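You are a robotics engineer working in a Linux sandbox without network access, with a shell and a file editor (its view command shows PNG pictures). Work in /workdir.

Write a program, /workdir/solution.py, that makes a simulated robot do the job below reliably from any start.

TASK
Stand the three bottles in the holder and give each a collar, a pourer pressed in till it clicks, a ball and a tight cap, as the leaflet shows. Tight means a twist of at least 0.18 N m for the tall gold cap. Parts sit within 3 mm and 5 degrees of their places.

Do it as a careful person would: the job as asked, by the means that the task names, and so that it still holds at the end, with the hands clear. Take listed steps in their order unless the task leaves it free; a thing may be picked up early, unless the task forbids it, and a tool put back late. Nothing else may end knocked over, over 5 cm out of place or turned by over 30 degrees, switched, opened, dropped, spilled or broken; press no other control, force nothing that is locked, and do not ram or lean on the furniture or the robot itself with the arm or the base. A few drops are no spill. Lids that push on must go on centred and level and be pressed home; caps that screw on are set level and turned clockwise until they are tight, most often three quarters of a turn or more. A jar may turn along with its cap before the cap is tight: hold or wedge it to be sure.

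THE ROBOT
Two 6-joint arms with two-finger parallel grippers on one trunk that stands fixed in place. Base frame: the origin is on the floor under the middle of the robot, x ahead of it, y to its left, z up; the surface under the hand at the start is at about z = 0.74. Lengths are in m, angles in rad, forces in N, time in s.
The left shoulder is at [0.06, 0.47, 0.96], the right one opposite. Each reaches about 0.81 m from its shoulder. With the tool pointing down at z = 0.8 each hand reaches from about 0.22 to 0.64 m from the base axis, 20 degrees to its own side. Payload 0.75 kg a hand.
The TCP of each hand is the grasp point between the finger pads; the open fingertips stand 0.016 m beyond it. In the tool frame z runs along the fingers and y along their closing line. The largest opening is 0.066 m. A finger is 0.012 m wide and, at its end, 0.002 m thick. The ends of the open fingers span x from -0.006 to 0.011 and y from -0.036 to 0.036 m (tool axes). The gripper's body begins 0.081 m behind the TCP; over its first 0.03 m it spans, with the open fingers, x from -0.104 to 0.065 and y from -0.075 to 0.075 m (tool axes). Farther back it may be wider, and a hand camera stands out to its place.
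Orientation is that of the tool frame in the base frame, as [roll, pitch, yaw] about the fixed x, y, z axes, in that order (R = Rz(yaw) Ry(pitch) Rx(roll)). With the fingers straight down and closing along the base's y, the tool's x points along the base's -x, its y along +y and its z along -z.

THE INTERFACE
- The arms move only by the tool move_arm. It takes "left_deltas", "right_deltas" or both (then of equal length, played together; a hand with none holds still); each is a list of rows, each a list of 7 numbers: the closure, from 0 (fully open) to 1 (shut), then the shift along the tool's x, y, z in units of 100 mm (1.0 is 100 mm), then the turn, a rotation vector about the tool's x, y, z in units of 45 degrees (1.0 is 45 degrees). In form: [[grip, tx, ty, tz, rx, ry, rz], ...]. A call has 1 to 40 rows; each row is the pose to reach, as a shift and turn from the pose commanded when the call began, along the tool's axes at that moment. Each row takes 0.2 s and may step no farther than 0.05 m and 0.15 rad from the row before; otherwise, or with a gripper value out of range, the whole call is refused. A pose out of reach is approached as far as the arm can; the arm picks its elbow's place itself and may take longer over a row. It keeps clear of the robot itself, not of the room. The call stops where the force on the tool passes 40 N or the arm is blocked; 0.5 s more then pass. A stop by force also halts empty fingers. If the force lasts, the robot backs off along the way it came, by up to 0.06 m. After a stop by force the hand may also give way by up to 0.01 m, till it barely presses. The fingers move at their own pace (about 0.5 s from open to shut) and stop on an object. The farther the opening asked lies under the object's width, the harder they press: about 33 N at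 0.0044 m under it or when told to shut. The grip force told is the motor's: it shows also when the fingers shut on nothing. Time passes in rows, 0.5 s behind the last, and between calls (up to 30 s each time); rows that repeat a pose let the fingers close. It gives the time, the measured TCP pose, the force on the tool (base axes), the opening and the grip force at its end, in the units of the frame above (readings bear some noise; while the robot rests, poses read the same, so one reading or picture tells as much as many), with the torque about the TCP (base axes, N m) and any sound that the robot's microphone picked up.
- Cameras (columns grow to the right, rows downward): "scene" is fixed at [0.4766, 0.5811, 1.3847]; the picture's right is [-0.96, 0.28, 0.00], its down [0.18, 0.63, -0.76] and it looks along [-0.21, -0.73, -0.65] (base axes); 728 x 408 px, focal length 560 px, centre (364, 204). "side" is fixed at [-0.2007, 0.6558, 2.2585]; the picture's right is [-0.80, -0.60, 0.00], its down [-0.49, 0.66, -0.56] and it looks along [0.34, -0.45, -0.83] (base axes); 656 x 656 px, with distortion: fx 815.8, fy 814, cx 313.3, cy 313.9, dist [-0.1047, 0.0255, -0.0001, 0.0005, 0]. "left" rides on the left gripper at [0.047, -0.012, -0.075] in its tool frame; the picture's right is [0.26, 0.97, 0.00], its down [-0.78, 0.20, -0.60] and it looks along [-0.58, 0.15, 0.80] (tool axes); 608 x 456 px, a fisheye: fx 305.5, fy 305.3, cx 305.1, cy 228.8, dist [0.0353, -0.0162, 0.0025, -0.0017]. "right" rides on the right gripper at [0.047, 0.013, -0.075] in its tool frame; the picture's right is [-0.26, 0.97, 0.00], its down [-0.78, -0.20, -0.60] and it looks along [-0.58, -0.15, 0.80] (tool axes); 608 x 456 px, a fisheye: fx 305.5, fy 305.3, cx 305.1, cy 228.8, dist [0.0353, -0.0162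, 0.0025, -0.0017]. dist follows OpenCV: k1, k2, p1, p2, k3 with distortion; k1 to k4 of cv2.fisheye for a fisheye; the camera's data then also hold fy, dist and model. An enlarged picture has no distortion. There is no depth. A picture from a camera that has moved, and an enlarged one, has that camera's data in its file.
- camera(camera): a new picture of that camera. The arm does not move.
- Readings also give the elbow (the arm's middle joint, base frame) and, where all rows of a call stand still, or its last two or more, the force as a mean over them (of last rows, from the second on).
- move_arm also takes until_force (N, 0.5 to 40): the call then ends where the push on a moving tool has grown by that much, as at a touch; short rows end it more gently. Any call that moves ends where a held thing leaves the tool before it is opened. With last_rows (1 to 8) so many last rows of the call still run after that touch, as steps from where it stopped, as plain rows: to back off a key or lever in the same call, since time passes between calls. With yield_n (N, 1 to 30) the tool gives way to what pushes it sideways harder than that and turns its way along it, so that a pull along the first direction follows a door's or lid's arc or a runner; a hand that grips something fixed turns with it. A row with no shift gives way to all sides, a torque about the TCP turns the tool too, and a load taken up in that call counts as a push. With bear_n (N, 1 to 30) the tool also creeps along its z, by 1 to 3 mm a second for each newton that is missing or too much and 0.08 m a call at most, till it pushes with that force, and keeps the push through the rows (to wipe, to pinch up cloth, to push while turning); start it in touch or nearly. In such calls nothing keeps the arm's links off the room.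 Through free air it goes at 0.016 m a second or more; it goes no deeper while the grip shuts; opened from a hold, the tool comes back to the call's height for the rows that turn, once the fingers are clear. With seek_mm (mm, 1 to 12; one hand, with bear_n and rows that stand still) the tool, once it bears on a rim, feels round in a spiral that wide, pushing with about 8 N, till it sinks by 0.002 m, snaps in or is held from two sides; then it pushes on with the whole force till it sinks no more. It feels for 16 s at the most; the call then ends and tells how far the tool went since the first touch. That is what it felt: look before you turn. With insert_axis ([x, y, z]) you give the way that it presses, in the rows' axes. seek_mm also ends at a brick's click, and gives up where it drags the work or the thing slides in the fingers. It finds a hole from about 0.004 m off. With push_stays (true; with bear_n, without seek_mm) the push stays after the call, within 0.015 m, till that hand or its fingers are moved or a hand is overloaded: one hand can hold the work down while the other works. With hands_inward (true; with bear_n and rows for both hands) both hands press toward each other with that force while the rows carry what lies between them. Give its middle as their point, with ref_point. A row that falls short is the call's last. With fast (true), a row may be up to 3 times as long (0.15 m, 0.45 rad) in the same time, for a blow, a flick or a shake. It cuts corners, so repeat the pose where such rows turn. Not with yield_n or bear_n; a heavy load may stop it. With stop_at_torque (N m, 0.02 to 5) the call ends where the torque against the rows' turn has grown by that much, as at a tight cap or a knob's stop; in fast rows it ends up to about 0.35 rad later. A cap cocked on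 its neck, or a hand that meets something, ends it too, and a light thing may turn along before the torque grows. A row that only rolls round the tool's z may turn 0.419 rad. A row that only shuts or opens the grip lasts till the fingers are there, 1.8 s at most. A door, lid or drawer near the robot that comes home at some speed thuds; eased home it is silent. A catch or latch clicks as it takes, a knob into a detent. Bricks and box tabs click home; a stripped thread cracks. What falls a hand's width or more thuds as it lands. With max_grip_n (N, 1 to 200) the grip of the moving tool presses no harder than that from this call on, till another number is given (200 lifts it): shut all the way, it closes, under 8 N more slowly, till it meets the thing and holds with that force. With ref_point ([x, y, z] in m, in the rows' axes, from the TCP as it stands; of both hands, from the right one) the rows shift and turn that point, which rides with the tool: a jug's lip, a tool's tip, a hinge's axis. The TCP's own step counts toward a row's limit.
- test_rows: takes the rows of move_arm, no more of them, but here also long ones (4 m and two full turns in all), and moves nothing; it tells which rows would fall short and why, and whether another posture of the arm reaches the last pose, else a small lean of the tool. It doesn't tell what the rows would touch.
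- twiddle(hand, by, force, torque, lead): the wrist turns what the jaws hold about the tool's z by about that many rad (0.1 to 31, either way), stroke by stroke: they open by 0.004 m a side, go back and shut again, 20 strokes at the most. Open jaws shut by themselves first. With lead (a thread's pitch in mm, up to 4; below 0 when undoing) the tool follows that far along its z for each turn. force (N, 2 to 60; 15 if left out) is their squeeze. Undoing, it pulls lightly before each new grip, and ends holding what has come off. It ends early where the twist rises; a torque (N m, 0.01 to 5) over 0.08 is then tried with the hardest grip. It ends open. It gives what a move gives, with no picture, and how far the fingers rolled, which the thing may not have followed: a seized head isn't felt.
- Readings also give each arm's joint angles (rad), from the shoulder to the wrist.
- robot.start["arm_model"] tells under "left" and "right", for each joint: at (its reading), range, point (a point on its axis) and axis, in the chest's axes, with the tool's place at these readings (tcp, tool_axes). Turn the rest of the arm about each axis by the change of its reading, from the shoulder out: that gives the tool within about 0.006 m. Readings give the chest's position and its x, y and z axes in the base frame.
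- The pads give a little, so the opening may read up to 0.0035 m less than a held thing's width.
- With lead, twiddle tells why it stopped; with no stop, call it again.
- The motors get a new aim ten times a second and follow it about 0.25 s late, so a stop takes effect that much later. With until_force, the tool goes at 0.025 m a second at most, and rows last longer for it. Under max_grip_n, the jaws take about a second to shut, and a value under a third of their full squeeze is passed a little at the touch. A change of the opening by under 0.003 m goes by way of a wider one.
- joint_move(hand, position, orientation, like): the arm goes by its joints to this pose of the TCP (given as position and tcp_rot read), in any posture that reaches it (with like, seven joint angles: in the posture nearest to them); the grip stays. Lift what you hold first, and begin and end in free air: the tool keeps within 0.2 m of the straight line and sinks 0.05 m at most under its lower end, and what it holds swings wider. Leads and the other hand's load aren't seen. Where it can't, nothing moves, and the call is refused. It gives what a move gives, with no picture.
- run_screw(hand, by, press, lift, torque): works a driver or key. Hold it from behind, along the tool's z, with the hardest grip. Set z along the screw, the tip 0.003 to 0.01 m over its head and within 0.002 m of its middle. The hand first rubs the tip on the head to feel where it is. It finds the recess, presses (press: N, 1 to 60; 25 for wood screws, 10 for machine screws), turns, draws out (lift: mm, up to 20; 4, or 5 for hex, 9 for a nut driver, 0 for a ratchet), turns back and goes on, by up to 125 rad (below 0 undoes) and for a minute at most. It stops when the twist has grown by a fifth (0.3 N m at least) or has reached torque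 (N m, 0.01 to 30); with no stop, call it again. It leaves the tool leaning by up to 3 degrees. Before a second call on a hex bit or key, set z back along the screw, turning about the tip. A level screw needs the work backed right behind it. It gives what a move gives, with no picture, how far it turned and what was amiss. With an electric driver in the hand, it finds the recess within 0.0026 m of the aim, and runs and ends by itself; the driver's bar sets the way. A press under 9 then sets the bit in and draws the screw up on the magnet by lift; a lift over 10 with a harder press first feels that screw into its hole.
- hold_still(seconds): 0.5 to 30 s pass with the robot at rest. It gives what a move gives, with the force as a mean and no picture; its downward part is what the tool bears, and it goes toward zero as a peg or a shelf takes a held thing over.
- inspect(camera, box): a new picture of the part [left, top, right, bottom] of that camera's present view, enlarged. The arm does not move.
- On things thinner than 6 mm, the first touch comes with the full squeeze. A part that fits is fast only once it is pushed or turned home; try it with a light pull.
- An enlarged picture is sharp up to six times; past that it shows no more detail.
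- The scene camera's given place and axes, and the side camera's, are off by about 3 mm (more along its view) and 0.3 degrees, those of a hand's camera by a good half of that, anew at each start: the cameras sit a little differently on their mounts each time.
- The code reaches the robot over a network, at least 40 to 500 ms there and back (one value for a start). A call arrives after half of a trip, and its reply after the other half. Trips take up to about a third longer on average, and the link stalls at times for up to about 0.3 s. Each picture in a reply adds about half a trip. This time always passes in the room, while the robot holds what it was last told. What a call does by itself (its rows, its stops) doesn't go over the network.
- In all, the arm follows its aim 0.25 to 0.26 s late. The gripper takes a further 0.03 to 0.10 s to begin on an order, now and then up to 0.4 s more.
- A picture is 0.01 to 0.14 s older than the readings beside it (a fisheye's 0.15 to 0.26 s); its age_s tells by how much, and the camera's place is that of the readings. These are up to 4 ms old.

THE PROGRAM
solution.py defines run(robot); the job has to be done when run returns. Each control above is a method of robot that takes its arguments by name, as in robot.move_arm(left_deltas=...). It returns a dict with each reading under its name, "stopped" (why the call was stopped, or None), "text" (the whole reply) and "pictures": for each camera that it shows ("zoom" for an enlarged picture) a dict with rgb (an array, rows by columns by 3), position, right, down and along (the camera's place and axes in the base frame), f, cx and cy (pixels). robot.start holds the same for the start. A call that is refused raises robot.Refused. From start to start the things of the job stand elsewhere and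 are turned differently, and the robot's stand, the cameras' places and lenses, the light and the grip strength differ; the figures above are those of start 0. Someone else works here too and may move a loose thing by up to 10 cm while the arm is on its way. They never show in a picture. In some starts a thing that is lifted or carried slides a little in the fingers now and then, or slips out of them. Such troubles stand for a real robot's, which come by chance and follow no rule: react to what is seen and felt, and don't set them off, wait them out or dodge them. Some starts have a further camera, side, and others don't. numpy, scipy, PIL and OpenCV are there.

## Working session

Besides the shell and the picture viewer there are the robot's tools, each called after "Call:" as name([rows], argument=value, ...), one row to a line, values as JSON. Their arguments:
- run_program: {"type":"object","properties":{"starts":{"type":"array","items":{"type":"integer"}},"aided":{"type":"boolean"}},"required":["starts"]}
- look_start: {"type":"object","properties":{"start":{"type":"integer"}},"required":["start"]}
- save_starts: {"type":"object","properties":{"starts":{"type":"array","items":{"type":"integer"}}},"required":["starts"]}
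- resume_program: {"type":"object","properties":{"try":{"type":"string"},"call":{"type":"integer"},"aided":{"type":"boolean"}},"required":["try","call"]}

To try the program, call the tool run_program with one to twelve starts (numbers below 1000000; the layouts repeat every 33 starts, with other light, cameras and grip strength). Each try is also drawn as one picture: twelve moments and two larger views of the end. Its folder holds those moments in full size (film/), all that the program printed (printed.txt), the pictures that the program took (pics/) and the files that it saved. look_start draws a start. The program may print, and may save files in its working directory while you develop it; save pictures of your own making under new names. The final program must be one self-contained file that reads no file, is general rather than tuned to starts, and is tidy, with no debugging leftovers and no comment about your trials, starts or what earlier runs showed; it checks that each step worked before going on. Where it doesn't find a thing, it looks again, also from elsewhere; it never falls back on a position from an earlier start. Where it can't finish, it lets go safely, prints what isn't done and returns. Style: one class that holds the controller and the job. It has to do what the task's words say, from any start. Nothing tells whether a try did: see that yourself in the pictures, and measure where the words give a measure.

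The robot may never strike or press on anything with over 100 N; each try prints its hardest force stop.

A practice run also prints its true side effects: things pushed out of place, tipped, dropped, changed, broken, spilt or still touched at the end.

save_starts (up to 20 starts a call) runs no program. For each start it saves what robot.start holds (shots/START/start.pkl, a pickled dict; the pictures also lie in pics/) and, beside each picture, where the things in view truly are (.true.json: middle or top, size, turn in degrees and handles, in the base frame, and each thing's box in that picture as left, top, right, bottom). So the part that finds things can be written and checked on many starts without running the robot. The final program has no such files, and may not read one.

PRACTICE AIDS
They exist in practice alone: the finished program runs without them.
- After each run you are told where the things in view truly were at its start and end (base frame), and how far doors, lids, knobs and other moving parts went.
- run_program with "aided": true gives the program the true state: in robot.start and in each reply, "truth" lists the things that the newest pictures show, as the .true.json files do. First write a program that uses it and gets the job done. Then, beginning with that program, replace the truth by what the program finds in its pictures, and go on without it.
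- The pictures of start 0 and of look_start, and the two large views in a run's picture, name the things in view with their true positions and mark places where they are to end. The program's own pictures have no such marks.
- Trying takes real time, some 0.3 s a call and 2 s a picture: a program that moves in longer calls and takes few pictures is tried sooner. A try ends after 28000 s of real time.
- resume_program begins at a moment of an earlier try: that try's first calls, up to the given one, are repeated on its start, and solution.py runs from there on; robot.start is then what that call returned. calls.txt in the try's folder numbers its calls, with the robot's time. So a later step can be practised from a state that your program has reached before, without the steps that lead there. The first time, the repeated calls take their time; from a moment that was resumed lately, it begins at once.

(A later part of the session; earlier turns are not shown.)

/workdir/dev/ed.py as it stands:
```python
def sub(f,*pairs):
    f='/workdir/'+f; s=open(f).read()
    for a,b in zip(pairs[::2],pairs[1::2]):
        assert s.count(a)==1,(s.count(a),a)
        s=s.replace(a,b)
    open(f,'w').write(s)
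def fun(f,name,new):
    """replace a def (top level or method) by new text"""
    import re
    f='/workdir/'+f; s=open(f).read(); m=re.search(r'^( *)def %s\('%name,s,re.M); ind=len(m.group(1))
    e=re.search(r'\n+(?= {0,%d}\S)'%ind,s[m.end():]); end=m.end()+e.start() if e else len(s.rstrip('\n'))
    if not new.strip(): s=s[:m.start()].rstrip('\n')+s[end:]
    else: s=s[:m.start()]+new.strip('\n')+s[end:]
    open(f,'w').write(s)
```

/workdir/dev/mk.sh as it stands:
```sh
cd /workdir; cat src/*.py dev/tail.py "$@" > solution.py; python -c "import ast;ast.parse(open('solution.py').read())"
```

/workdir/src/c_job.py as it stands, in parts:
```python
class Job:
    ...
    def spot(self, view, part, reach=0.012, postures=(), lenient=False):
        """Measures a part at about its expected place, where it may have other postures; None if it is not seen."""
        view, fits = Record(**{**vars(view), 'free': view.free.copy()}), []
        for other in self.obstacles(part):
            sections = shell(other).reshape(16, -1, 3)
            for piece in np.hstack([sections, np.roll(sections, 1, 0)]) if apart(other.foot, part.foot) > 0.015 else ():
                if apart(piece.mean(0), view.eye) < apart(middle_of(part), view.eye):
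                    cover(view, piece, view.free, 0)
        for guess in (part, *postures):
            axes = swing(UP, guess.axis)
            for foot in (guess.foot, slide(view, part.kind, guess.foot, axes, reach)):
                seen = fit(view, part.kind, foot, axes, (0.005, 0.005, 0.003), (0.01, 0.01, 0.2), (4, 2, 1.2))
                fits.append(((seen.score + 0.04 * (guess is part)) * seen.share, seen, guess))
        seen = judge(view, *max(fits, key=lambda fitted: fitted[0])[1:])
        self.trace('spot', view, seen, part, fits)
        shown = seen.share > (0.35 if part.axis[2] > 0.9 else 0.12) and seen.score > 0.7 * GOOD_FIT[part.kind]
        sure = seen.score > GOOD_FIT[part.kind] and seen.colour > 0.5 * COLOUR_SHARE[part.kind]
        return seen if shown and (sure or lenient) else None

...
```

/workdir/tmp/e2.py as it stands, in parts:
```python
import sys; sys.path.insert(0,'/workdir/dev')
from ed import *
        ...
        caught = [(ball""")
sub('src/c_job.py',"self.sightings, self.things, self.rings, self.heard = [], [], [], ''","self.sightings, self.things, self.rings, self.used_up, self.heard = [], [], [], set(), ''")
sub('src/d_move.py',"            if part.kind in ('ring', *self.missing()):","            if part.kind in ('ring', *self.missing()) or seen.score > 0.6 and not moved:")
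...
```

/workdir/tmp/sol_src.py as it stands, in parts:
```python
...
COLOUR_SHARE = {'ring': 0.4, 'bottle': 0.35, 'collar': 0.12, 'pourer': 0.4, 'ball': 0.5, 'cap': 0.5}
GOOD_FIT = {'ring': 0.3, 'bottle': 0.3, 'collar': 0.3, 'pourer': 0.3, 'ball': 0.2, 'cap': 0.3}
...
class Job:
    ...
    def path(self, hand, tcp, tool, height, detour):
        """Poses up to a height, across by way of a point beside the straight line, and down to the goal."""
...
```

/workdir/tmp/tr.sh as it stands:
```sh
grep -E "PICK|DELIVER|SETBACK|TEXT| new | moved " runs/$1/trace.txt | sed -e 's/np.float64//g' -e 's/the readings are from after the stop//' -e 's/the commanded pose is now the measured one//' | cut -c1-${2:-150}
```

View /workdir/tmp/m1.png

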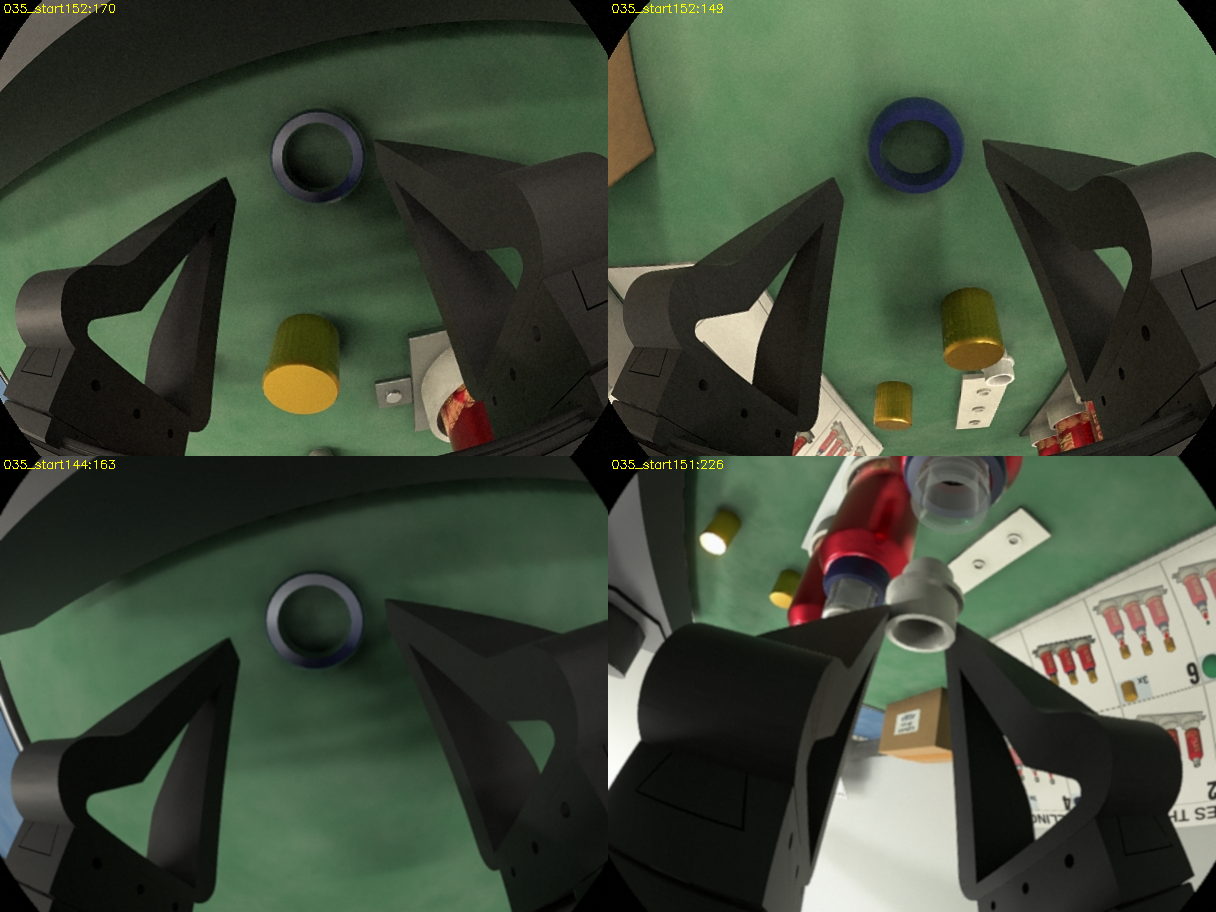

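```bash
cd /workdir && cat > tmp/e3.py <<'EOF'
import sys; sys.path.insert(0,'/workdir/dev')
from ed import *
sub('src/c_job.py',
"""        sure = seen.score > GOOD_FIT[part.kind] and seen.colour > 0.5 * COLOUR_SHARE[part.kind]
""",
"""        sure = seen.score > (GOOD_FIT[part.kind] if seen.colour > 0.5 * COLOUR_SHARE[part.kind] else 0.55)
""")
EOF
python tmp/e3.py && sh dev/mk.sh
```

```text
(no output)
```

Call:
run_program(starts=[133,134,135,136,137,140,142,145,146,147,148,153])

```text
start 133: the program ran to its end; ended at 1130 s after 524 calls; force stops 0; side effects: none; picture: runs/036_start133/film.png
truly, at the start (base frame, m): small red bottle middle [0.433, 0.379, 0.815], turned -156.0 degrees; neck collar middle [0.307, -0.264, 0.746], turned -79.0 degrees; valve ball middle [0.496, 0.232, 0.746], turned -103.0 degrees; small red bottle middle [0.28, 0.01, 0.815], turned 165.0 degrees; neck collar middle [0.28, -0.079, 0.746], turned 0.0 degrees; valve ball middle [0.35, -0.249, 0.746], turned -74.0 degrees; small red bottle middle [0.515, 0.06, 0.815], turned -48.0 degrees; neck collar middle [0.305, -0.184, 0.746], turned -97.0 degrees; valve ball middle [0.443, -0.358, 0.746], turned -62.0 degrees; pourer middle [0.483, -0.23, 0.753], turned -94.0 degrees; tall gold cap middle [0.474, -0.152, 0.759], turned -18.0 degrees; pourer middle [0.236, -0.217, 0.753], turned 4.0 degrees; tall gold cap middle [0.48, -0.305, 0.759], turned -140.0 degrees; pourer middle [0.626, -0.416, 0.753], turned -97.0 degrees; tall gold cap middle [0.483, -0.425, 0.759], turned 68.0 degrees; ball rest middle [0.535, -0.13, 0.744], turned -90.0 degrees
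truly, at the end (base frame, m): small red bottle middle [0.41, -0.008, 0.821], turned -147.0 degrees; neck collar middle [0.411, -0.1, 0.872], turned 100.0 degrees; valve ball middle [0.411, -0.008, 0.906], turned 161.0 degrees; small red bottle middle [0.411, -0.192, 0.821], turned -48.0 degrees; neck collar middle [0.41, -0.008, 0.872], turned 88.0 degrees; valve ball middle [0.41, -0.193, 0.906], turned 41.0 degrees; small red bottle middle [0.411, -0.1, 0.821], turned 154.0 degrees; neck collar middle [0.411, -0.193, 0.872], turned 71.0 degrees; valve ball middle [0.411, -0.1, 0.906], turned 151.0 degrees; pourer middle [0.41, -0.008, 0.898], turned 106.0 degrees; tall gold cap middle [0.411, -0.192, 0.898], turned -29.0 degrees; pourer middle [0.411, -0.192, 0.898], turned -178.0 degrees; tall gold cap middle [0.41, -0.008, 0.898], turned 119.0 degrees; pourer middle [0.411, -0.1, 0.898], turned 110.0 degrees; tall gold cap middle [0.411, -0.1, 0.898], turned 91.0 degrees
All three bottles are finished.

start 134: the program ran to its end; ended at 861 s after 458 calls; force stops 0; side effects: none; picture: runs/036_start134/film.png
truly, at the start (base frame, m): small red bottle middle [0.259, 0.01, 0.815], turned 25.0 degrees; neck collar middle [0.514, -0.193, 0.746], turned 164.0 degrees; valve ball middle [0.372, -0.227, 0.746], turned -39.0 degrees; small red bottle middle [0.52, 0.094, 0.815], turned -154.0 degrees; neck collar middle [0.345, -0.511, 0.746], turned 42.0 degrees; valve ball middle [0.458, -0.109, 0.746], turned -171.0 degrees; small red bottle middle [0.252, 0.133, 0.815], turned 22.0 degrees; neck collar middle [0.22, -0.605, 0.746], turned -107.0 degrees; valve ball middle [0.409, -0.419, 0.746], turned -154.0 degrees; pourer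 middle [0.329, -0.447, 0.753], turned 96.0 degrees; tall gold cap middle [0.418, -0.02, 0.759], turned -46.0 degrees; pourer middle [0.386, -0.374, 0.753], turned 45.0 degrees; tall gold cap middle [0.502, -0.42, 0.759], turned 78.0 degrees; pourer middle [0.52, -0.486, 0.753], turned -166.0 degrees; tall gold cap middle [0.268, -0.401, 0.759], turned 84.0 degrees; ball rest middle [0.435, -0.23, 0.744], turned -90.0 degrees
truly, at the end (base frame, m): small red bottle middle [0.311, -0.2, 0.821], turned 174.0 degrees; neck collar middle [0.311, -0.2, 0.872], turned -6.0 degrees; valve ball middle [0.31, -0.2, 0.906], turned 61.0 degrees; small red bottle middle [0.309, -0.109, 0.821], turned -4.0 degrees; neck collar middle [0.31, -0.292, 0.872], turned -96.0 degrees; valve ball middle [0.31, -0.293, 0.906], turned -53.0 degrees; small red bottle middle [0.31, -0.292, 0.821], turned 165.0 degrees; neck collar middle [0.309, -0.109, 0.872], turned 152.0 degrees; valve ball middle [0.31, -0.108, 0.906], turned -163.0 degrees; pourer middle [0.31, -0.292, 0.898], turned -59.0 degrees; tall gold cap middle [0.309, -0.109, 0.898], turned -52.0 degrees; pourer middle [0.309, -0.109, 0.898], turned -96.0 degrees; tall gold cap middle [0.311, -0.2, 0.898], turned 99.0 degrees; pourer middle [0.311, -0.2, 0.898], turned 61.0 degrees; tall gold cap middle [0.31, -0.292, 0.898], turned 88.0 degrees
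All three bottles are finished.

start 135: the program ran to its end; ended at 882 s after 493 calls; force stops 0; side effects: none; picture: runs/036_start135/film.png
truly, at the start (base frame, m): small red bottle middle [0.3, 0.038, 0.815], turned -28.0 degrees; neck collar middle [0.279, -0.224, 0.746], turned -125.0 degrees; valve ball middle [0.52, -0.274, 0.752], turned 111.0 degrees; small red bottle middle [0.318, 0.164, 0.815], turned -108.0 degrees; neck collar middle [0.378, -0.48, 0.746], turned 6.0 degrees; valve ball middle [0.373, -0.02, 0.746], turned 74.0 degrees; small red bottle middle [0.554, -0.033, 0.815], turned 26.0 degrees; neck collar middle [0.675, -0.452, 0.746], turned -129.0 degrees; valve ball middle [0.627, -0.624, 0.746], turned -84.0 degrees; pourer middle [0.583, -0.106, 0.753], turned 6.0 degrees; tall gold cap middle [0.508, -0.453, 0.759], turned 3.0 degrees; pourer middle [0.245, -0.331, 0.753], turned -171.0 degrees; tall gold cap middle [0.602, -0.222, 0.759], turned 120.0 degrees; pourer middle [0.566, -0.46, 0.753], turned -79.0 degrees; tall gold cap middle [0.366, -0.549, 0.759], turned -28.0 degrees; ball rest middle [0.516, -0.241, 0.744], turned -104.0 degrees
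truly, at the end (base frame, m): small red bottle middle [0.409, -0.292, 0.821], turned 113.0 degrees; neck collar middle [0.41, -0.109, 0.872], turned 51.0 degrees; valve ball middle [0.41, -0.293, 0.906], turned -45.0 degrees; small red bottle middle [0.41, -0.108, 0.821], turned 88.0 degrees; neck collar middle [0.409, -0.292, 0.872], turned -145.0 degrees; valve ball middle [0.41, -0.201, 0.906], turned -92.0 degrees; small red bottle middle [0.41, -0.2, 0.821], turned -152.0 degrees; neck collar middle [0.41, -0.201, 0.872], turned 90.0 degrees; valve ball middle [0.41, -0.108, 0.906], turned 158.0 degrees; pourer middle [0.41, -0.2, 0.898], turned 178.0 degrees; tall gold cap middle [0.409, -0.292, 0.898], turned 16.0 degrees; pourer middle [0.409, -0.292, 0.898], turned 20.0 degrees; tall gold cap middle [0.41, -0.2, 0.898], turned 112.0 degrees; pourer middle [0.41, -0.108, 0.898], turned 136.0 degrees; tall gold cap middle [0.41, -0.108, 0.898], turned 18.0 degrees
All three bottles are finished.

start 136: the program ran to its end; ended at 1053 s after 523 calls; force stops 0; side effects: none; picture: runs/036_start136/film.png
truly, at the start (base frame, m): small red bottle middle [0.534, 0.137, 0.815], turned 170.0 degrees; neck collar middle [0.26, -0.055, 0.746], turned -117.0 degrees; valve ball middle [0.308, -0.196, 0.746], turned 90.0 degrees; small red bottle middle [0.251, 0.084, 0.815], turned 115.0 degrees; neck collar middle [0.457, -0.569, 0.746], turned 131.0 degrees; valve ball middle [0.24, -0.286, 0.746], turned -108.0 degrees; small red bottle middle [0.377, 0.068, 0.815], turned 91.0 degrees; neck collar middle [0.27, -0.454, 0.746], turned 26.0 degrees; valve ball middle [0.364, -0.048, 0.752], turned 108.0 degrees; pourer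 middle [0.558, -0.144, 0.753], turned -116.0 degrees; tall gold cap middle [0.438, -0.328, 0.759], turned -53.0 degrees; pourer middle [0.226, -0.34, 0.753], turned -80.0 degrees; tall gold cap middle [0.498, -0.444, 0.759], turned 10.0 degrees; pourer middle [0.25, -0.156, 0.753], turned 107.0 degrees; tall gold cap middle [0.35, -0.459, 0.759], turned -125.0 degrees; ball rest middle [0.485, -0.18, 0.744], turned -90.0 degrees
truly, at the end (base frame, m): small red bottle middle [0.36, -0.058, 0.821], turned -45.0 degrees; neck collar middle [0.359, -0.15, 0.872], turned 38.0 degrees; valve ball middle [0.361, -0.243, 0.906], turned -77.0 degrees; small red bottle middle [0.36, -0.243, 0.821], turned -103.0 degrees; neck collar middle [0.36, -0.243, 0.872], turned -8.0 degrees; valve ball middle [0.36, -0.15, 0.906], turned 72.0 degrees; small red bottle middle [0.36, -0.15, 0.821], turned -102.0 degrees; neck collar middle [0.36, -0.058, 0.872], turned -103.0 degrees; valve ball middle [0.36, -0.057, 0.906], turned -95.0 degrees; pourer middle [0.36, -0.15, 0.898], turned 80.0 degrees; tall gold cap middle [0.36, -0.243, 0.898], turned -50.0 degrees; pourer middle [0.36, -0.243, 0.898], turned 103.0 degrees; tall gold cap middle [0.36, -0.15, 0.898], turned 37.0 degrees; pourer middle [0.36, -0.058, 0.898], turned -81.0 degrees; tall gold cap middle [0.36, -0.058, 0.898], turned -89.0 degrees
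All three bottles are finished.

start 137: the program ran to its end; ended at 1073 s after 534 calls; force stops 0; side effects: none; picture: runs/036_start137/film.png
truly, at the start (base frame, m): small red bottle middle [0.502, 0.348, 0.815], turned 75.0 degrees; neck collar middle [0.393, -0.371, 0.746], turned 26.0 degrees; valve ball middle [0.533, 0.065, 0.746], turned 78.0 degrees; small red bottle middle [0.307, 0.342, 0.815], turned -33.0 degrees; neck collar middle [0.248, -0.111, 0.746], turned -162.0 degrees; valve ball middle [0.492, -0.348, 0.746], turned 97.0 degrees; small red bottle middle [0.471, 0.078, 0.815], turned -9.0 degrees; neck collar middle [0.359, -0.269, 0.746], turned 159.0 degrees; valve ball middle [0.266, -0.002, 0.746], turned -147.0 degrees; pourer middle [0.54, -0.247, 0.753], turned 1.0 degrees; tall gold cap middle [0.291, -0.441, 0.759], turned 108.0 degrees; pourer middle [0.309, -0.36, 0.753], turned -81.0 degrees; tall gold cap middle [0.441, -0.269, 0.759], turned 77.0 degrees; pourer middle [0.289, -0.196, 0.753], turned 92.0 degrees; tall gold cap middle [0.236, -0.21, 0.759], turned -167.0 degrees; ball rest middle [0.485, -0.08, 0.744], turned -90.0 degrees
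truly, at the end (base frame, m): small red bottle middle [0.36, -0.05, 0.821], turned 82.0 degrees; neck collar middle [0.359, 0.042, 0.872], turned 22.0 degrees; valve ball middle [0.359, 0.042, 0.906], turned -153.0 degrees; small red bottle middle [0.359, 0.042, 0.821], turned 105.0 degrees; neck collar middle [0.36, -0.05, 0.872], turned 21.0 degrees; valve ball middle [0.361, -0.05, 0.906], turned -37.0 degrees; small red bottle middle [0.359, -0.143, 0.821], turned -139.0 degrees; neck collar middle [0.359, -0.142, 0.872], turned -13.0 degrees; valve ball middle [0.36, -0.143, 0.906], turned -18.0 degrees; pourer middle [0.359, 0.042, 0.898], turned -161.0 degrees; tall gold cap middle [0.359, -0.143, 0.898], turned 150.0 degrees; pourer middle [0.36, -0.05, 0.898], turned 137.0 degrees; tall gold cap middle [0.36, -0.05, 0.898], turned 103.0 degrees; pourer middle [0.359, -0.143, 0.898], turned -96.0 degrees; tall gold cap middle [0.359, 0.042, 0.898], turned 111.0 degrees
All three bottles are finished.

start 140: the program ran to its end; ended at 922 s after 516 calls; force stops 0; side effects: none; picture: runs/036_start140/film.png
truly, at the start (base frame, m): small red bottle middle [0.287, 0.145, 0.815], turned 81.0 degrees; neck collar middle [0.366, -0.306, 0.746], turned -72.0 degrees; valve ball middle [0.433, -0.382, 0.746], turned 23.0 degrees; small red bottle middle [0.476, 0.259, 0.815], turned -105.0 degrees; neck collar middle [0.275, -0.333, 0.746], turned -8.0 degrees; valve ball middle [0.548, -0.129, 0.746], turned -94.0 degrees; small red bottle middle [0.573, 0.177, 0.815], turned 5.0 degrees; neck collar middle [0.353, -0.424, 0.746], turned 162.0 degrees; valve ball middle [0.352, 0.079, 0.746], turned 164.0 degrees; pourer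 middle [0.505, -0.404, 0.753], turned -2.0 degrees; tall gold cap middle [0.479, 0.028, 0.759], turned -13.0 degrees; pourer middle [0.359, -0.506, 0.753], turned -82.0 degrees; tall gold cap middle [0.664, -0.376, 0.759], turned 17.0 degrees; pourer middle [0.277, -0.167, 0.753], turned -62.0 degrees; tall gold cap middle [0.574, -0.428, 0.759], turned 42.0 degrees; ball rest middle [0.485, -0.13, 0.744], turned -90.0 degrees
truly, at the end (base frame, m): small red bottle middle [0.36, -0.192, 0.821], turned -119.0 degrees; neck collar middle [0.36, -0.1, 0.872], turned 119.0 degrees; valve ball middle [0.359, -0.099, 0.906], turned -139.0 degrees; small red bottle middle [0.361, -0.008, 0.821], turned 28.0 degrees; neck collar middle [0.36, -0.007, 0.872], turned -176.0 degrees; valve ball middle [0.36, -0.193, 0.906], turned 145.0 degrees; small red bottle middle [0.36, -0.1, 0.821], turned 156.0 degrees; neck collar middle [0.36, -0.192, 0.872], turned 2.0 degrees; valve ball middle [0.361, -0.007, 0.906], turned -16.0 degrees; pourer middle [0.36, -0.1, 0.898], turned -147.0 degrees; tall gold cap middle [0.361, -0.008, 0.898], turned -46.0 degrees; pourer middle [0.36, -0.192, 0.898], turned 138.0 degrees; tall gold cap middle [0.36, -0.192, 0.898], turned 30.0 degrees; pourer middle [0.361, -0.008, 0.898], turned -179.0 degrees; tall gold cap middle [0.36, -0.1, 0.898], turned 74.0 degrees
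All three bottles are finished.

start 142: the program ran to its end; ended at 942 s after 519 calls; force stops 0; side effects: none; picture: runs/036_start142/film.png
truly, at the start (base frame, m): small red bottle middle [0.352, 0.245, 0.815], turned -29.0 degrees; neck collar middle [0.306, -0.593, 0.746], turned 108.0 degrees; valve ball middle [0.498, 0.051, 0.746], turned 80.0 degrees; small red bottle middle [0.351, 0.098, 0.815], turned -109.0 degrees; neck collar middle [0.514, -0.6, 0.746], turned 58.0 degrees; valve ball middle [0.309, -0.271, 0.746], turned -138.0 degrees; small red bottle middle [0.534, 0.144, 0.815], turned 23.0 degrees; neck collar middle [0.658, -0.382, 0.746], turned 138.0 degrees; valve ball middle [0.539, -0.186, 0.746], turned -93.0 degrees; pourer middle [0.571, -0.402, 0.753], turned 69.0 degrees; tall gold cap middle [0.628, -0.613, 0.759], turned -90.0 degrees; pourer middle [0.343, -0.358, 0.753], turned -155.0 degrees; tall gold cap middle [0.671, -0.266, 0.759], turned -172.0 degrees; pourer middle [0.54, -0.472, 0.753], turned -129.0 degrees; tall gold cap middle [0.662, -0.445, 0.759], turned -179.0 degrees; ball rest middle [0.585, -0.23, 0.744], turned -90.0 degrees
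truly, at the end (base frame, m): small red bottle middle [0.459, -0.292, 0.821], turned -124.0 degrees; neck collar middle [0.46, -0.2, 0.872], turned -15.0 degrees; valve ball middle [0.46, -0.199, 0.906], turned -150.0 degrees; small red bottle middle [0.46, -0.2, 0.821], turned 40.0 degrees; neck collar middle [0.46, -0.109, 0.872], turned -69.0 degrees; valve ball middle [0.46, -0.109, 0.906], turned 51.0 degrees; small red bottle middle [0.46, -0.108, 0.821], turned -162.0 degrees; neck collar middle [0.46, -0.292, 0.872], turned -19.0 degrees; valve ball middle [0.46, -0.292, 0.906], turned 63.0 degrees; pourer middle [0.459, -0.292, 0.898], turned -87.0 degrees; tall gold cap middle [0.46, -0.108, 0.898], turned -46.0 degrees; pourer middle [0.46, -0.108, 0.898], turned 41.0 degrees; tall gold cap middle [0.459, -0.292, 0.898], turned -164.0 degrees; pourer middle [0.46, -0.2, 0.898], turned 97.0 degrees; tall gold cap middle [0.46, -0.2, 0.898], turned -160.0 degrees
All three bottles are finished.

start 145: the program ran to its end; ended at 914 s after 517 calls; force stops 0; side effects: none; picture: runs/036_start145/film.png
truly, at the start (base frame, m): small red bottle middle [0.332, 0.071, 0.815], turned -140.0 degrees; neck collar middle [0.493, -0.513, 0.746], turned 121.0 degrees; valve ball middle [0.269, -0.105, 0.746], turned -137.0 degrees; small red bottle middle [0.288, 0.195, 0.815], turned 120.0 degrees; neck collar middle [0.443, -0.366, 0.746], turned -93.0 degrees; valve ball middle [0.303, -0.06, 0.746], turned -160.0 degrees; small red bottle middle [0.533, 0.307, 0.815], turned -68.0 degrees; neck collar middle [0.681, -0.366, 0.746], turned -50.0 degrees; valve ball middle [0.48, 0.064, 0.746], turned -76.0 degrees; pourer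 middle [0.588, -0.304, 0.753], turned 72.0 degrees; tall gold cap middle [0.426, -0.295, 0.759], turned 177.0 degrees; pourer middle [0.319, -0.211, 0.753], turned 163.0 degrees; tall gold cap middle [0.247, -0.358, 0.759], turned 108.0 degrees; pourer middle [0.576, -0.395, 0.753], turned 180.0 degrees; tall gold cap middle [0.446, -0.423, 0.759], turned 1.0 degrees; ball rest middle [0.535, -0.13, 0.744], turned -90.0 degrees
truly, at the end (base frame, m): small red bottle middle [0.411, -0.193, 0.821], turned 10.0 degrees; neck collar middle [0.411, -0.1, 0.872], turned -7.0 degrees; valve ball middle [0.41, -0.193, 0.906], turned 69.0 degrees; small red bottle middle [0.41, -0.1, 0.821], turned -40.0 degrees; neck collar middle [0.41, -0.192, 0.872], turned 105.0 degrees; valve ball middle [0.41, -0.101, 0.906], turned 0.0 degrees; small red bottle middle [0.411, -0.008, 0.821], turned -11.0 degrees; neck collar middle [0.41, -0.009, 0.872], turned 167.0 degrees; valve ball middle [0.41, -0.008, 0.906], turned -152.0 degrees; pourer middle [0.411, -0.193, 0.898], turned -90.0 degrees; tall gold cap middle [0.411, -0.193, 0.898], turned 179.0 degrees; pourer middle [0.411, -0.008, 0.898], turned 61.0 degrees; tall gold cap middle [0.411, -0.008, 0.898], turned 38.0 degrees; pourer middle [0.41, -0.1, 0.898], turned 40.0 degrees; tall gold cap middle [0.41, -0.1, 0.898], turned 33.0 degrees
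All three bottles are finished.

start 146: the program ran to its end; ended at 913 s after 489 calls; force stops 0; side effects: none; picture: runs/036_start146/film.png
truly, at the start (base frame, m): small red bottle middle [0.304, -0.065, 0.815], turned -22.0 degrees; neck collar middle [0.248, -0.204, 0.746], turned -46.0 degrees; valve ball middle [0.323, -0.146, 0.746], turned 69.0 degrees; small red bottle middle [0.306, 0.128, 0.815], turned 50.0 degrees; neck collar middle [0.36, -0.323, 0.746], turned -84.0 degrees; valve ball middle [0.331, 0.028, 0.746], turned -69.0 degrees; small red bottle middle [0.509, 0.12, 0.815], turned 129.0 degrees; neck collar middle [0.493, -0.204, 0.746], turned -110.0 degrees; valve ball middle [0.39, -0.268, 0.746], turned 140.0 degrees; pourer middle [0.489, -0.278, 0.753], turned -76.0 degrees; tall gold cap middle [0.345, -0.462, 0.759], turned 112.0 degrees; pourer middle [0.327, -0.204, 0.753], turned 120.0 degrees; tall gold cap middle [0.595, -0.248, 0.759], turned 97.0 degrees; pourer middle [0.398, -0.468, 0.753], turned 92.0 degrees; tall gold cap middle [0.625, -0.417, 0.759], turned -69.0 degrees; ball rest middle [0.535, -0.08, 0.744], turned -90.0 degrees
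truly, at the end (base frame, m): small red bottle middle [0.41, -0.143, 0.821], turned 134.0 degrees; neck collar middle [0.409, 0.041, 0.872], turned -24.0 degrees; valve ball middle [0.411, -0.142, 0.906], turned -132.0 degrees; small red bottle middle [0.409, 0.042, 0.821], turned -140.0 degrees; neck collar middle [0.411, -0.143, 0.872], turned 110.0 degrees; valve ball middle [0.409, 0.041, 0.906], turned 76.0 degrees; small red bottle middle [0.409, -0.05, 0.821], turned -48.0 degrees; neck collar middle [0.41, -0.05, 0.872], turned 91.0 degrees; valve ball middle [0.41, -0.05, 0.906], turned 72.0 degrees; pourer middle [0.41, -0.143, 0.898], turned 122.0 degrees; tall gold cap middle [0.409, -0.05, 0.898], turned 156.0 degrees; pourer middle [0.409, 0.042, 0.898], turned -90.0 degrees; tall gold cap middle [0.409, 0.042, 0.898], turned 127.0 degrees; pourer middle [0.409, -0.05, 0.898], turned -36.0 degrees; tall gold cap middle [0.41, -0.143, 0.898], turned -39.0 degrees
All three bottles are finished.

start 147: the program ran to its end; ended at 1169 s after 682 calls; force stops 0; side effects: none; picture: runs/036_start147/film.png
truly, at the start (base frame, m): small red bottle middle [0.479, 0.165, 0.815], turned 76.0 degrees; neck collar middle [0.445, -0.292, 0.746], turned 148.0 degrees; valve ball middle [0.612, -0.286, 0.746], turned -31.0 degrees; small red bottle middle [0.572, 0.136, 0.815], turned 155.0 degrees; neck collar middle [0.547, -0.415, 0.746], turned 99.0 degrees; valve ball middle [0.513, -0.339, 0.746], turned 101.0 degrees; small red bottle middle [0.268, 0.017, 0.815], turned 29.0 degrees; neck collar middle [0.277, -0.222, 0.746], turned 95.0 degrees; valve ball middle [0.363, 0.06, 0.746], turned -149.0 degrees; pourer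 middle [0.251, -0.137, 0.753], turned 116.0 degrees; tall gold cap middle [0.322, -0.115, 0.759], turned -43.0 degrees; pourer middle [0.341, -0.487, 0.753], turned -15.0 degrees; tall gold cap middle [0.518, 0.044, 0.759], turned -74.0 degrees; pourer middle [0.55, -0.289, 0.753], turned 47.0 degrees; tall gold cap middle [0.31, -0.426, 0.759], turned -150.0 degrees; ball rest middle [0.535, -0.13, 0.744], turned -90.0 degrees
truly, at the end (base frame, m): small red bottle middle [0.41, -0.008, 0.821], turned 163.0 degrees; neck collar middle [0.41, -0.009, 0.872], turned 12.0 degrees; valve ball middle [0.411, -0.1, 0.906], turned -168.0 degrees; small red bottle middle [0.41, -0.1, 0.821], turned -3.0 degrees; neck collar middle [0.41, -0.1, 0.872], turned -40.0 degrees; valve ball middle [0.41, -0.191, 0.906], turned -70.0 degrees; small red bottle middle [0.41, -0.192, 0.821], turned 177.0 degrees; neck collar middle [0.409, -0.192, 0.872], turned -97.0 degrees; valve ball middle [0.41, -0.007, 0.906], turned 68.0 degrees; pourer middle [0.41, -0.008, 0.898], turned -131.0 degrees; tall gold cap middle [0.41, -0.192, 0.898], turned -73.0 degrees; pourer middle [0.41, -0.192, 0.898], turned -157.0 degrees; tall gold cap middle [0.41, -0.008, 0.898], turned -44.0 degrees; pourer middle [0.41, -0.1, 0.898], turned -104.0 degrees; tall gold cap middle [0.41, -0.1, 0.898], turned -116.0 degrees
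Trying again: the right arm was stopped: stopped in row 8 (right hand): the held thing left the tool; the commanded pose is now the measured one.
Trying again: a cap is not where it was.
Trying again: a cap is not where it was.
Trying again: a cap is not where it was.
Trying again: a cap is not where it was.
Trying again: a cap is not where it was.
Trying again: a cap is not where it was.
Trying again: a cap is not where it was.
Trying again: a cap is not where it was.
Trying again: a cap is not where it was.
Trying again: a cap is not where it was.
Trying again: a cap is not where it was.
Trying again: a cap is not where it was.
Trying again: a cap is not where it was.
Trying again: a cap is not where it was.
Trying again: a cap is not where it was.
Trying again: a cap is not where it was.
Trying again: a cap is not where it was.
Trying again: a cap is not where it was.
Trying again: a cap is not where it was.
Trying again: a cap is not where it was.
Trying again: a cap is not where it was.
Trying again: a cap is not where it was.
Trying again: a cap is not where it was.
Trying again: a cap is not where it was.
Trying again: the fingers missed a cap.
Trying again: a cap is not where it was.
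Trying again: a cap is not where it was.
Trying again: a cap is not where it was.
Trying again: a cap is not where it was.
Trying again: a cap is not where it was.
Trying again: a cap is not where it was.
Trying again: a cap is not where it was.
Trying again: a cap is not where it was.
Trying again: a cap is not where it was.
Trying again: a cap is not where it was.
Trying again: a cap is not where it was.
Trying again: a cap is not where it was.
Trying again: a cap is not where it was.
Trying again: a cap is not where it was.
Not done: a cap is not tight.

start 148: the program ran to its end; ended at 1114 s after 574 calls; force stops 0; side effects: none; picture: runs/036_start148/film.png
truly, at the start (base frame, m): small red bottle middle [0.396, 0.097, 0.815], turned 152.0 degrees; neck collar middle [0.293, -0.458, 0.746], turned 3.0 degrees; valve ball middle [0.388, -0.031, 0.746], turned 55.0 degrees; small red bottle middle [0.27, 0.006, 0.815], turned -102.0 degrees; neck collar middle [0.395, -0.489, 0.746], turned 23.0 degrees; valve ball middle [0.239, -0.062, 0.746], turned 82.0 degrees; small red bottle middle [0.254, 0.158, 0.815], turned 151.0 degrees; neck collar middle [0.575, -0.472, 0.746], turned -67.0 degrees; valve ball middle [0.228, -0.15, 0.746], turned -44.0 degrees; pourer middle [0.446, -0.052, 0.753], turned 93.0 degrees; tall gold cap middle [0.424, -0.17, 0.759], turned 2.0 degrees; pourer middle [0.247, -0.248, 0.753], turned 131.0 degrees; tall gold cap middle [0.38, -0.587, 0.759], turned -20.0 degrees; pourer middle [0.461, -0.386, 0.753], turned -142.0 degrees; tall gold cap middle [0.666, -0.436, 0.759], turned -139.0 degrees; leaflet middle [0.63, -0.066, 0.873], turned -88.0 degrees
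truly, at the end (base frame, m): small red bottle middle [0.361, -0.109, 0.821], turned -27.0 degrees; neck collar middle [0.36, -0.109, 0.872], turned 153.0 degrees; valve ball middle [0.36, -0.292, 0.906], turned 144.0 degrees; small red bottle middle [0.36, -0.292, 0.821], turned 27.0 degrees; neck collar middle [0.36, -0.292, 0.872], turned -135.0 degrees; valve ball middle [0.361, -0.109, 0.906], turned -86.0 degrees; small red bottle middle [0.36, -0.2, 0.821], turned -48.0 degrees; neck collar middle [0.361, -0.201, 0.872], turned 102.0 degrees; valve ball middle [0.36, -0.201, 0.906], turned 17.0 degrees; pourer middle [0.36, -0.292, 0.898], turned -118.0 degrees; tall gold cap middle [0.361, -0.109, 0.898], turned 7.0 degrees; pourer middle [0.36, -0.2, 0.898], turned -54.0 degrees; tall gold cap middle [0.36, -0.2, 0.898], turned 33.0 degrees; pourer middle [0.361, -0.109, 0.898], turned 77.0 degrees; tall gold cap middle [0.36, -0.292, 0.898], turned -129.0 degrees
Trying again: a collar did not go in.
Trying again: a collar is not seen together with its bottle.
Trying again: a collar is not seen together with its bottle.
All three bottles are finished.

start 153: the program ran to its end; ended at 1005 s after 531 calls; force stops 0; side effects: none; picture: runs/036_start153/film.png
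truly, at the start (base frame, m): small red bottle middle [0.287, 0.037, 0.815], turned 179.0 degrees; neck collar middle [0.529, -0.413, 0.746], turned -154.0 degrees; valve ball middle [0.288, -0.145, 0.746], turned 178.0 degrees; small red bottle middle [0.457, 0.089, 0.815], turned -125.0 degrees; neck collar middle [0.296, -0.45, 0.746], turned 115.0 degrees; valve ball middle [0.692, -0.364, 0.746], turned 0.0 degrees; small red bottle middle [0.441, 0.269, 0.815], turned -73.0 degrees; neck collar middle [0.4, -0.354, 0.746], turned -97.0 degrees; valve ball middle [0.585, 0.028, 0.746], turned 33.0 degrees; pourer middle [0.518, -0.308, 0.753], turned 23.0 degrees; tall gold cap middle [0.249, -0.092, 0.759], turned -29.0 degrees; pourer middle [0.455, -0.523, 0.753], turned 94.0 degrees; tall gold cap middle [0.594, -0.059, 0.759], turned 75.0 degrees; pourer middle [0.294, -0.197, 0.753], turned -35.0 degrees; tall gold cap middle [0.266, -0.328, 0.759], turned 134.0 degrees; ball rest middle [0.535, -0.13, 0.744], turned -90.0 degrees
truly, at the end (base frame, m): small red bottle middle [0.41, -0.192, 0.821], turned -34.0 degrees; neck collar middle [0.41, -0.192, 0.872], turned 52.0 degrees; valve ball middle [0.41, -0.192, 0.906], turned 12.0 degrees; small red bottle middle [0.41, -0.101, 0.821], turned 36.0 degrees; neck collar middle [0.41, -0.009, 0.872], turned 84.0 degrees; valve ball middle [0.41, -0.101, 0.906], turned -160.0 degrees; small red bottle middle [0.41, -0.008, 0.821], turned 96.0 degrees; neck collar middle [0.41, -0.1, 0.872], turned 104.0 degrees; valve ball middle [0.41, -0.008, 0.906], turned 136.0 degrees; pourer middle [0.41, -0.008, 0.898], turned -127.0 degrees; tall gold cap middle [0.41, -0.192, 0.898], turned -62.0 degrees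; pourer middle [0.41, -0.101, 0.898], turned -46.0 degrees; tall gold cap middle [0.41, -0.008, 0.898], turned 81.0 degrees; pourer middle [0.41, -0.192, 0.898], turned 119.0 degrees; tall gold cap middle [0.41, -0.101, 0.898], turned 131.0 degrees
All three bottles are finished.
```

```bash
cd /workdir; cat tmp/sh.sh; sh tmp/tr.sh 036_start147 130 | grep -n -E "cap|SETBACK|TEXT" | head -24; sh tmp/tr.sh 036_start148 130 | grep -E "collar|SETBACK" | head -20
```

```text
awk -v a=$2 -v b=$3 '$1>=a && $1<=b' runs/$1/trace.txt | grep -vE "stops so far: [0-9]+, the hardest at [0-9]+ N$" | sed -e 's/np.float64//g' -e 's/the readings are from after the stop//' -e 's/the commanded pose is now the measured one//' -e 's/  */ /g' | cut -c1-${4:-170}
17:156 290/490 TEXT move_arm heard: snap
20:175 317/532 TEXT move_arm heard: snap
23:196 347/587 TEXT move_arm heard: snap
30:268 450/764 PICK right cap [ 0.313 -0.428  0.74 ] [0. 0. 1.] lean 0.0 az 30 cost 0.8 ring [ 0.412 -0.1    0.746] [0. 0. 1.]
31:278 470/792 DELIVER right cap ring [ 0.412 -0.1    0.746] az 70
32:351 606/1034 PICK right cap [ 0.323 -0.115  0.74 ] [0. 0. 1.] lean 0.0 az 140 cost 2.8 ring [ 0.412 -0.192  0.746] [0. 0. 1.]
33:358 619/1053 DELIVER right cap ring [ 0.412 -0.192  0.746] az 120
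34:423 748/1276 PICK left cap [0.52  0.046 0.74 ] [0. 0. 1.] lean 0.42 az 290 cost 4.7 ring [ 0.411 -0.007  0.746] [0. 0. 1.]
35:431 768/1302 DELIVER left cap ring [ 0.411 -0.007  0.746] az -80
36:552 964/1612 TEXT move_arm stopped in row 8 (right hand): the held thing left the tool; 
37:552 964/1612 SETBACK the right arm was stopped: stopped in row 8 (right hand): the held thing left the tool; 
38:558 971/1623 SETBACK a cap is not where it was
39:561 976/1628 SETBACK a cap is not where it was
40:564 980/1634 SETBACK a cap is not where it was
41:567 985/1640 SETBACK a cap is not where it was
42:570 989/1646 SETBACK a cap is not where it was
43:573 994/1653 SETBACK a cap is not where it was
44:576 999/1659 SETBACK a cap is not where it was
45:579 1004/1665 SETBACK a cap is not where it was
46:582 1008/1673 SETBACK a cap is not where it was
47:585 1013/1678 SETBACK a cap is not where it was
48:588 1018/1684 SETBACK a cap is not where it was
49:591 1022/1690 SETBACK a cap is not where it was
50:594 1027/1697 SETBACK a cap is not where it was
97 221/395 PICK right collar [ 0.577 -0.474  0.74 ] [0. 0. 1.] lean 0.0 az 60 cost 0.0 ring [ 0.361 -0.109  0.746] [0. 0. 1.]
105 236/414 DELIVER right collar ring [ 0.361 -0.109  0.746] az 110
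120 260/454 SETBACK a collar did not go in
121 262/457 DELIVER right collar ring [ 0.361 -0.109  0.746] az 70
123 265/464 SETBACK a collar is not seen together with its bottle
124 267/466 DELIVER right collar ring [ 0.361 -0.109  0.746] az 30
126 270/473 SETBACK a collar is not seen together with its bottle
127 273/482 DELIVER right collar collar [ 0.302 -0.01   0.74 ] az 70
135 291/507 PICK right collar [ 0.302 -0.01   0.74 ] [0. 0. 1.] lean 0.0 az 70 cost 0.0 ring [ 0.361 -0.201  0.746] [0. 0. 1.]
142 301/522 DELIVER right collar ring [ 0.361 -0.201  0.746] az 50
153 318/547 PICK right collar [ 0.396 -0.492  0.74 ] [0. 0. 1.] lean 0.0 az 10 cost 0.0 ring [ 0.361 -0.293  0.746] [0. 0. 1.]
162 333/564 DELIVER right collar ring [ 0.361 -0.293  0.746] az 40
176 353/595 PICK right collar [ 0.294 -0.46   0.74 ] [0. 0. 1.] lean -0.17 az 20 cost 1.6 ring [ 0.361 -0.109  0.746] [0. 0. 1.]
185 368/614 DELIVER right collar ring [ 0.361 -0.109  0.746] az -10
```

```bash
cd /workdir && sh tmp/sh.sh 036_start147 431 566 150 | grep -v -E "follow|route|settle"
```

```text
431 768/1302 DELIVER left cap ring [ 0.411 -0.007 0.746] az -80
433 772/1310 held cap mid [ 3.1 -0.1 10.9] axis [-0.399 0.001 -0.917] score 0.85 share 0.74
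433 772/1310 spot pourer [ 0.411 -0.007 0.884] d [0.7 0.4 2. ] score 0.61 share 1.00 col 0.70
440 780/1322 lower [ 0.6 1. -8.7] left 22.7
441 781/1324 lower [ 0.2 0.7 -17.5] left 13.9
442 782/1326 lower [ 0.2 0.5 -29.9] left 1.5
445 786/1332 strokes ((1.78112097952136), 'right', (0.13962634015954636), (2.0216802349598106), (-0.17831976504018887))
448 800/1348 spot cap [ 0.411 -0.007 0.887] d [ 1. -2.1 2.5] score 0.71 share 1.00 col 0.96 [0. 0. 1.] [0.75 0.16 0.19 0.44]
451 803/1356 spot cap [ 0.413 -0.009 0.888] d [-0.4 -0.4 1.1] score 0.81 share 1.00 col 0.96
454 808/1362 turn az 2.02 tilt 0.000 twist -0.01 lag -0.000 push None Fz -4.7 [-1.5 0.2 -1.2] 0.0525 
457 815/1376 turn az -0.18 tilt 0.000 twist 0.05 lag 0.008 push 7 Fz 2.5 [-1.5 -0.2 -2.1] 0.0333 
460 821/1385 turn az 2.02 tilt 0.000 twist -0.02 lag 0.000 push None Fz -0.2 [-1.3 -0.2 -2.3] 0.0492 
464 828/1399 turn az -0.18 tilt 0.000 twist 0.05 lag 0.005 push 7 Fz 1.2 [-2.6 0.3 -6.3] 0.0333 
467 835/1407 turn az 2.02 tilt 0.000 twist -0.03 lag -0.002 push None Fz -1.9 [-1.6 -0.3 -2.4] 0.0492 
473 845/1423 turn az -0.18 tilt 0.000 twist 0.08 lag 0.007 push 7 Fz 5.0 [-2.6 0.6 -2.7] 0.0333 
476 851/1430 turn az 2.02 tilt 0.000 twist -0.06 lag -0.002 push None Fz -4.2 [-1.6 -1.1 -4.6] 0.0492 
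483 861/1445 turn az -0.18 tilt 0.000 twist 0.09 lag 0.008 push 7 Fz 10.6 [-2.5 -0. -5.1] 0.0329 
486 867/1454 turn az 2.02 tilt 0.000 twist -0.04 lag -0.007 push None Fz -4.4 [-1.6 -1.2 -5.5] 0.0492 
491 876/1470 turn az -0.18 tilt 0.000 twist 0.06 lag 0.009 push 7 Fz 6.6 [-1.1 0.5 0.8] 0.0333 
494 882/1478 turn az 2.02 tilt 0.000 twist -0.06 lag -0.008 push None Fz -5.0 [-0.5 -0.8 -3.9] 0.0492 
500 892/1492 turn az -0.18 tilt 0.000 twist 0.09 lag 0.011 push 7 Fz 5.7 [-2.7 0.9 -2.4] 0.0333 
503 898/1500 turn az 2.02 tilt 0.000 twist -0.06 lag -0.008 push None Fz -4.6 [-0.9 -1. -3.2] 0.0492 
509 907/1520 turn az -0.18 tilt 0.000 twist 0.06 lag 0.007 push 7 Fz 4.5 [-2.5 0.7 -2.5] 0.0329 
512 913/1528 turn az 2.02 tilt 0.000 twist 0.00 lag -0.001 push None Fz -4.5 [-1.1 -0.7 -3.8] 0.0492 
518 923/1546 turn az -0.18 tilt 0.000 twist 0.08 lag 0.005 push 7 Fz 4.2 [-3.2 0.8 -1.8] 0.0333 
521 928/1553 turn az 1.07 tilt 0.000 twist -0.03 lag -0.006 push None Fz -7.1 [-1.1 0.2 2.3] 0.0492 
526 935/1564 turn az -0.18 tilt 0.000 twist 0.08 lag 0.007 push 7 Fz 2.7 [-2.2 -0. -3.7] 0.034 
529 940/1570 turn az 1.52 tilt 0.000 twist -0.06 lag -0.006 push None Fz -3.3 [-1.1 -0. -2.7] 0.0488 
533 946/1578 turn az 1.45 tilt 0.140 twist 0.04 lag 0.005 push 5 Fz 6.7 [13.2 -9.9 5.1] 0.034 
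534 947/1579 turn az 1.38 tilt 0.152 twist 0.13 lag 0.014 push 5 Fz 15.4 [ 14. -10.2 4.2] 0.034 
535 948/1581 turn az 1.31 tilt 0.164 twist 0.13 lag 0.015 push 5 Fz 17.0 [ 14.2 -10.6 2.1] 0.034 
536 949/1583 turn az 1.24 tilt 0.176 twist 0.10 lag 0.011 push 5 Fz 11.6 [ 14.5 -10.6 0.3] 0.034 
537 949/1584 turn az 1.17 tilt 0.188 twist 0.10 lag 0.008 push 5 Fz 1.5 [ 15.2 -11.9 -0.1] 0.0337 
538 950/1586 turn az 1.10 tilt 0.200 twist 0.27 lag 0.025 push 5 Fz 3.0 [ 15.5 -12.5 0.2] 0.0333 
539 951/1588 turn az 1.03 tilt 0.200 twist 0.22 lag 0.020 push 5 Fz 6.0 [ 15.9 -13.3 0.1] 0.0333 
540 952/1590 turn az 0.96 tilt 0.200 twist 0.31 lag 0.028 push 5 Fz 5.5 [ 16.1 -13.3 0.1] 0.0333 
541 953/1592 turn az 0.89 tilt 0.200 twist 0.29 lag 0.028 push 5 Fz 0.2 [ 15.9 -13.6 0.2] 0.0337 
542 954/1594 turn az 0.82 tilt 0.200 twist 0.29 lag 0.024 push 5 Fz 4.7 [ 16.5 -12.6 0.3] 0.0337 
543 955/1595 turn az 0.75 tilt 0.200 twist 0.16 lag 0.018 push 5 Fz 2.3 [ 15.8 -12.3 0.3] 0.0333 
544 956/1597 turn az 0.68 tilt 0.200 twist 0.19 lag 0.022 push 5 Fz 5.4 [ 14.5 -12.8 0.4] 0.0329 
545 956/1599 turn az 0.61 tilt 0.200 twist 0.29 lag 0.028 push 5 Fz 4.4 [ 13.9 -12.7 0.7] 0.0326 
546 957/1601 turn az 0.54 tilt 0.200 twist 0.36 lag 0.032 push 5 Fz 11.6 [ 13.7 -11.8 1. ] 0.0326 
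547 958/1603 turn az 0.47 tilt 0.200 twist 0.13 lag 0.011 push 5 Fz 4.6 [ 12.4 -11.4 1.1] 0.0318 
548 959/1604 turn az 0.40 tilt 0.200 twist 0.23 lag 0.020 push 5 Fz 5.8 [ 12.1 -10.4 1.6] 0.0311 
549 960/1606 turn az 0.33 tilt 0.200 twist 0.25 lag 0.021 push 5 Fz 5.7 [11.1 -9.3 1.7] 0.0303 
550 961/1608 turn az 0.26 tilt 0.200 twist 0.25 lag 0.020 push 5 Fz 7.4 [10.1 -8.5 1.9] 0.0296 
551 962/1609 turn az 0.19 tilt 0.200 twist 0.17 lag 0.018 push 5 Fz 6.1 [ 8.6 -7.6 2.3] 0.0281 
552 964/1612 TEXT move_arm stopped in row 8 (right hand): the held thing left the tool; 
552 964/1612 SETBACK the right arm was stopped: stopped in row 8 (right hand): the held thing left the tool; 
556 969/1617 strokes ((1.78112097952136), 'right', (0.13962634015954636), (2.0216802349598106), (-0.17831976504018887))
558 971/1622 spot cap [ 0.412 -0.009 0.88 ] d [ 3.1 -12.3 0.5] score 0.21 share 1.00 col 0.41 [0. 0. 1.] [0.25 0.13 0.15 0.19]
558 971/1623 SETBACK a cap is not where it was
559 974/1624 strokes ((1.78112097952136), 'right', (0.13962634015954636), (2.0216802349598106), (-0.17831976504018887))
561 976/1628 spot cap [ 0.412 -0.009 0.88 ] d [ 2.9 -11.9 0.2] score 0.20 share 1.00 col 0.41 [0. 0. 1.] [0.24 0.14 0.15 0.17]
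561 976/1628 SETBACK a cap is not where it was
562 978/1630 strokes ((1.78112097952136), 'right', (0.13962634015954636), (2.0216802349598106), (-0.17831976504018887))
564 980/1634 spot cap [ 0.412 -0.009 0.88 ] d [ 6.2 -8.1 -11.4] score 0.25 share 1.00 col 0.43 [0. 0. 1.] [0.29 0.14 0.15 0.19]
564 980/1634 SETBACK a cap is not where it was
565 983/1636 strokes ((1.78112097952136), 'right', (0.13962634015954636), (2.0216802349598106), (-0.17831976504018887))
```

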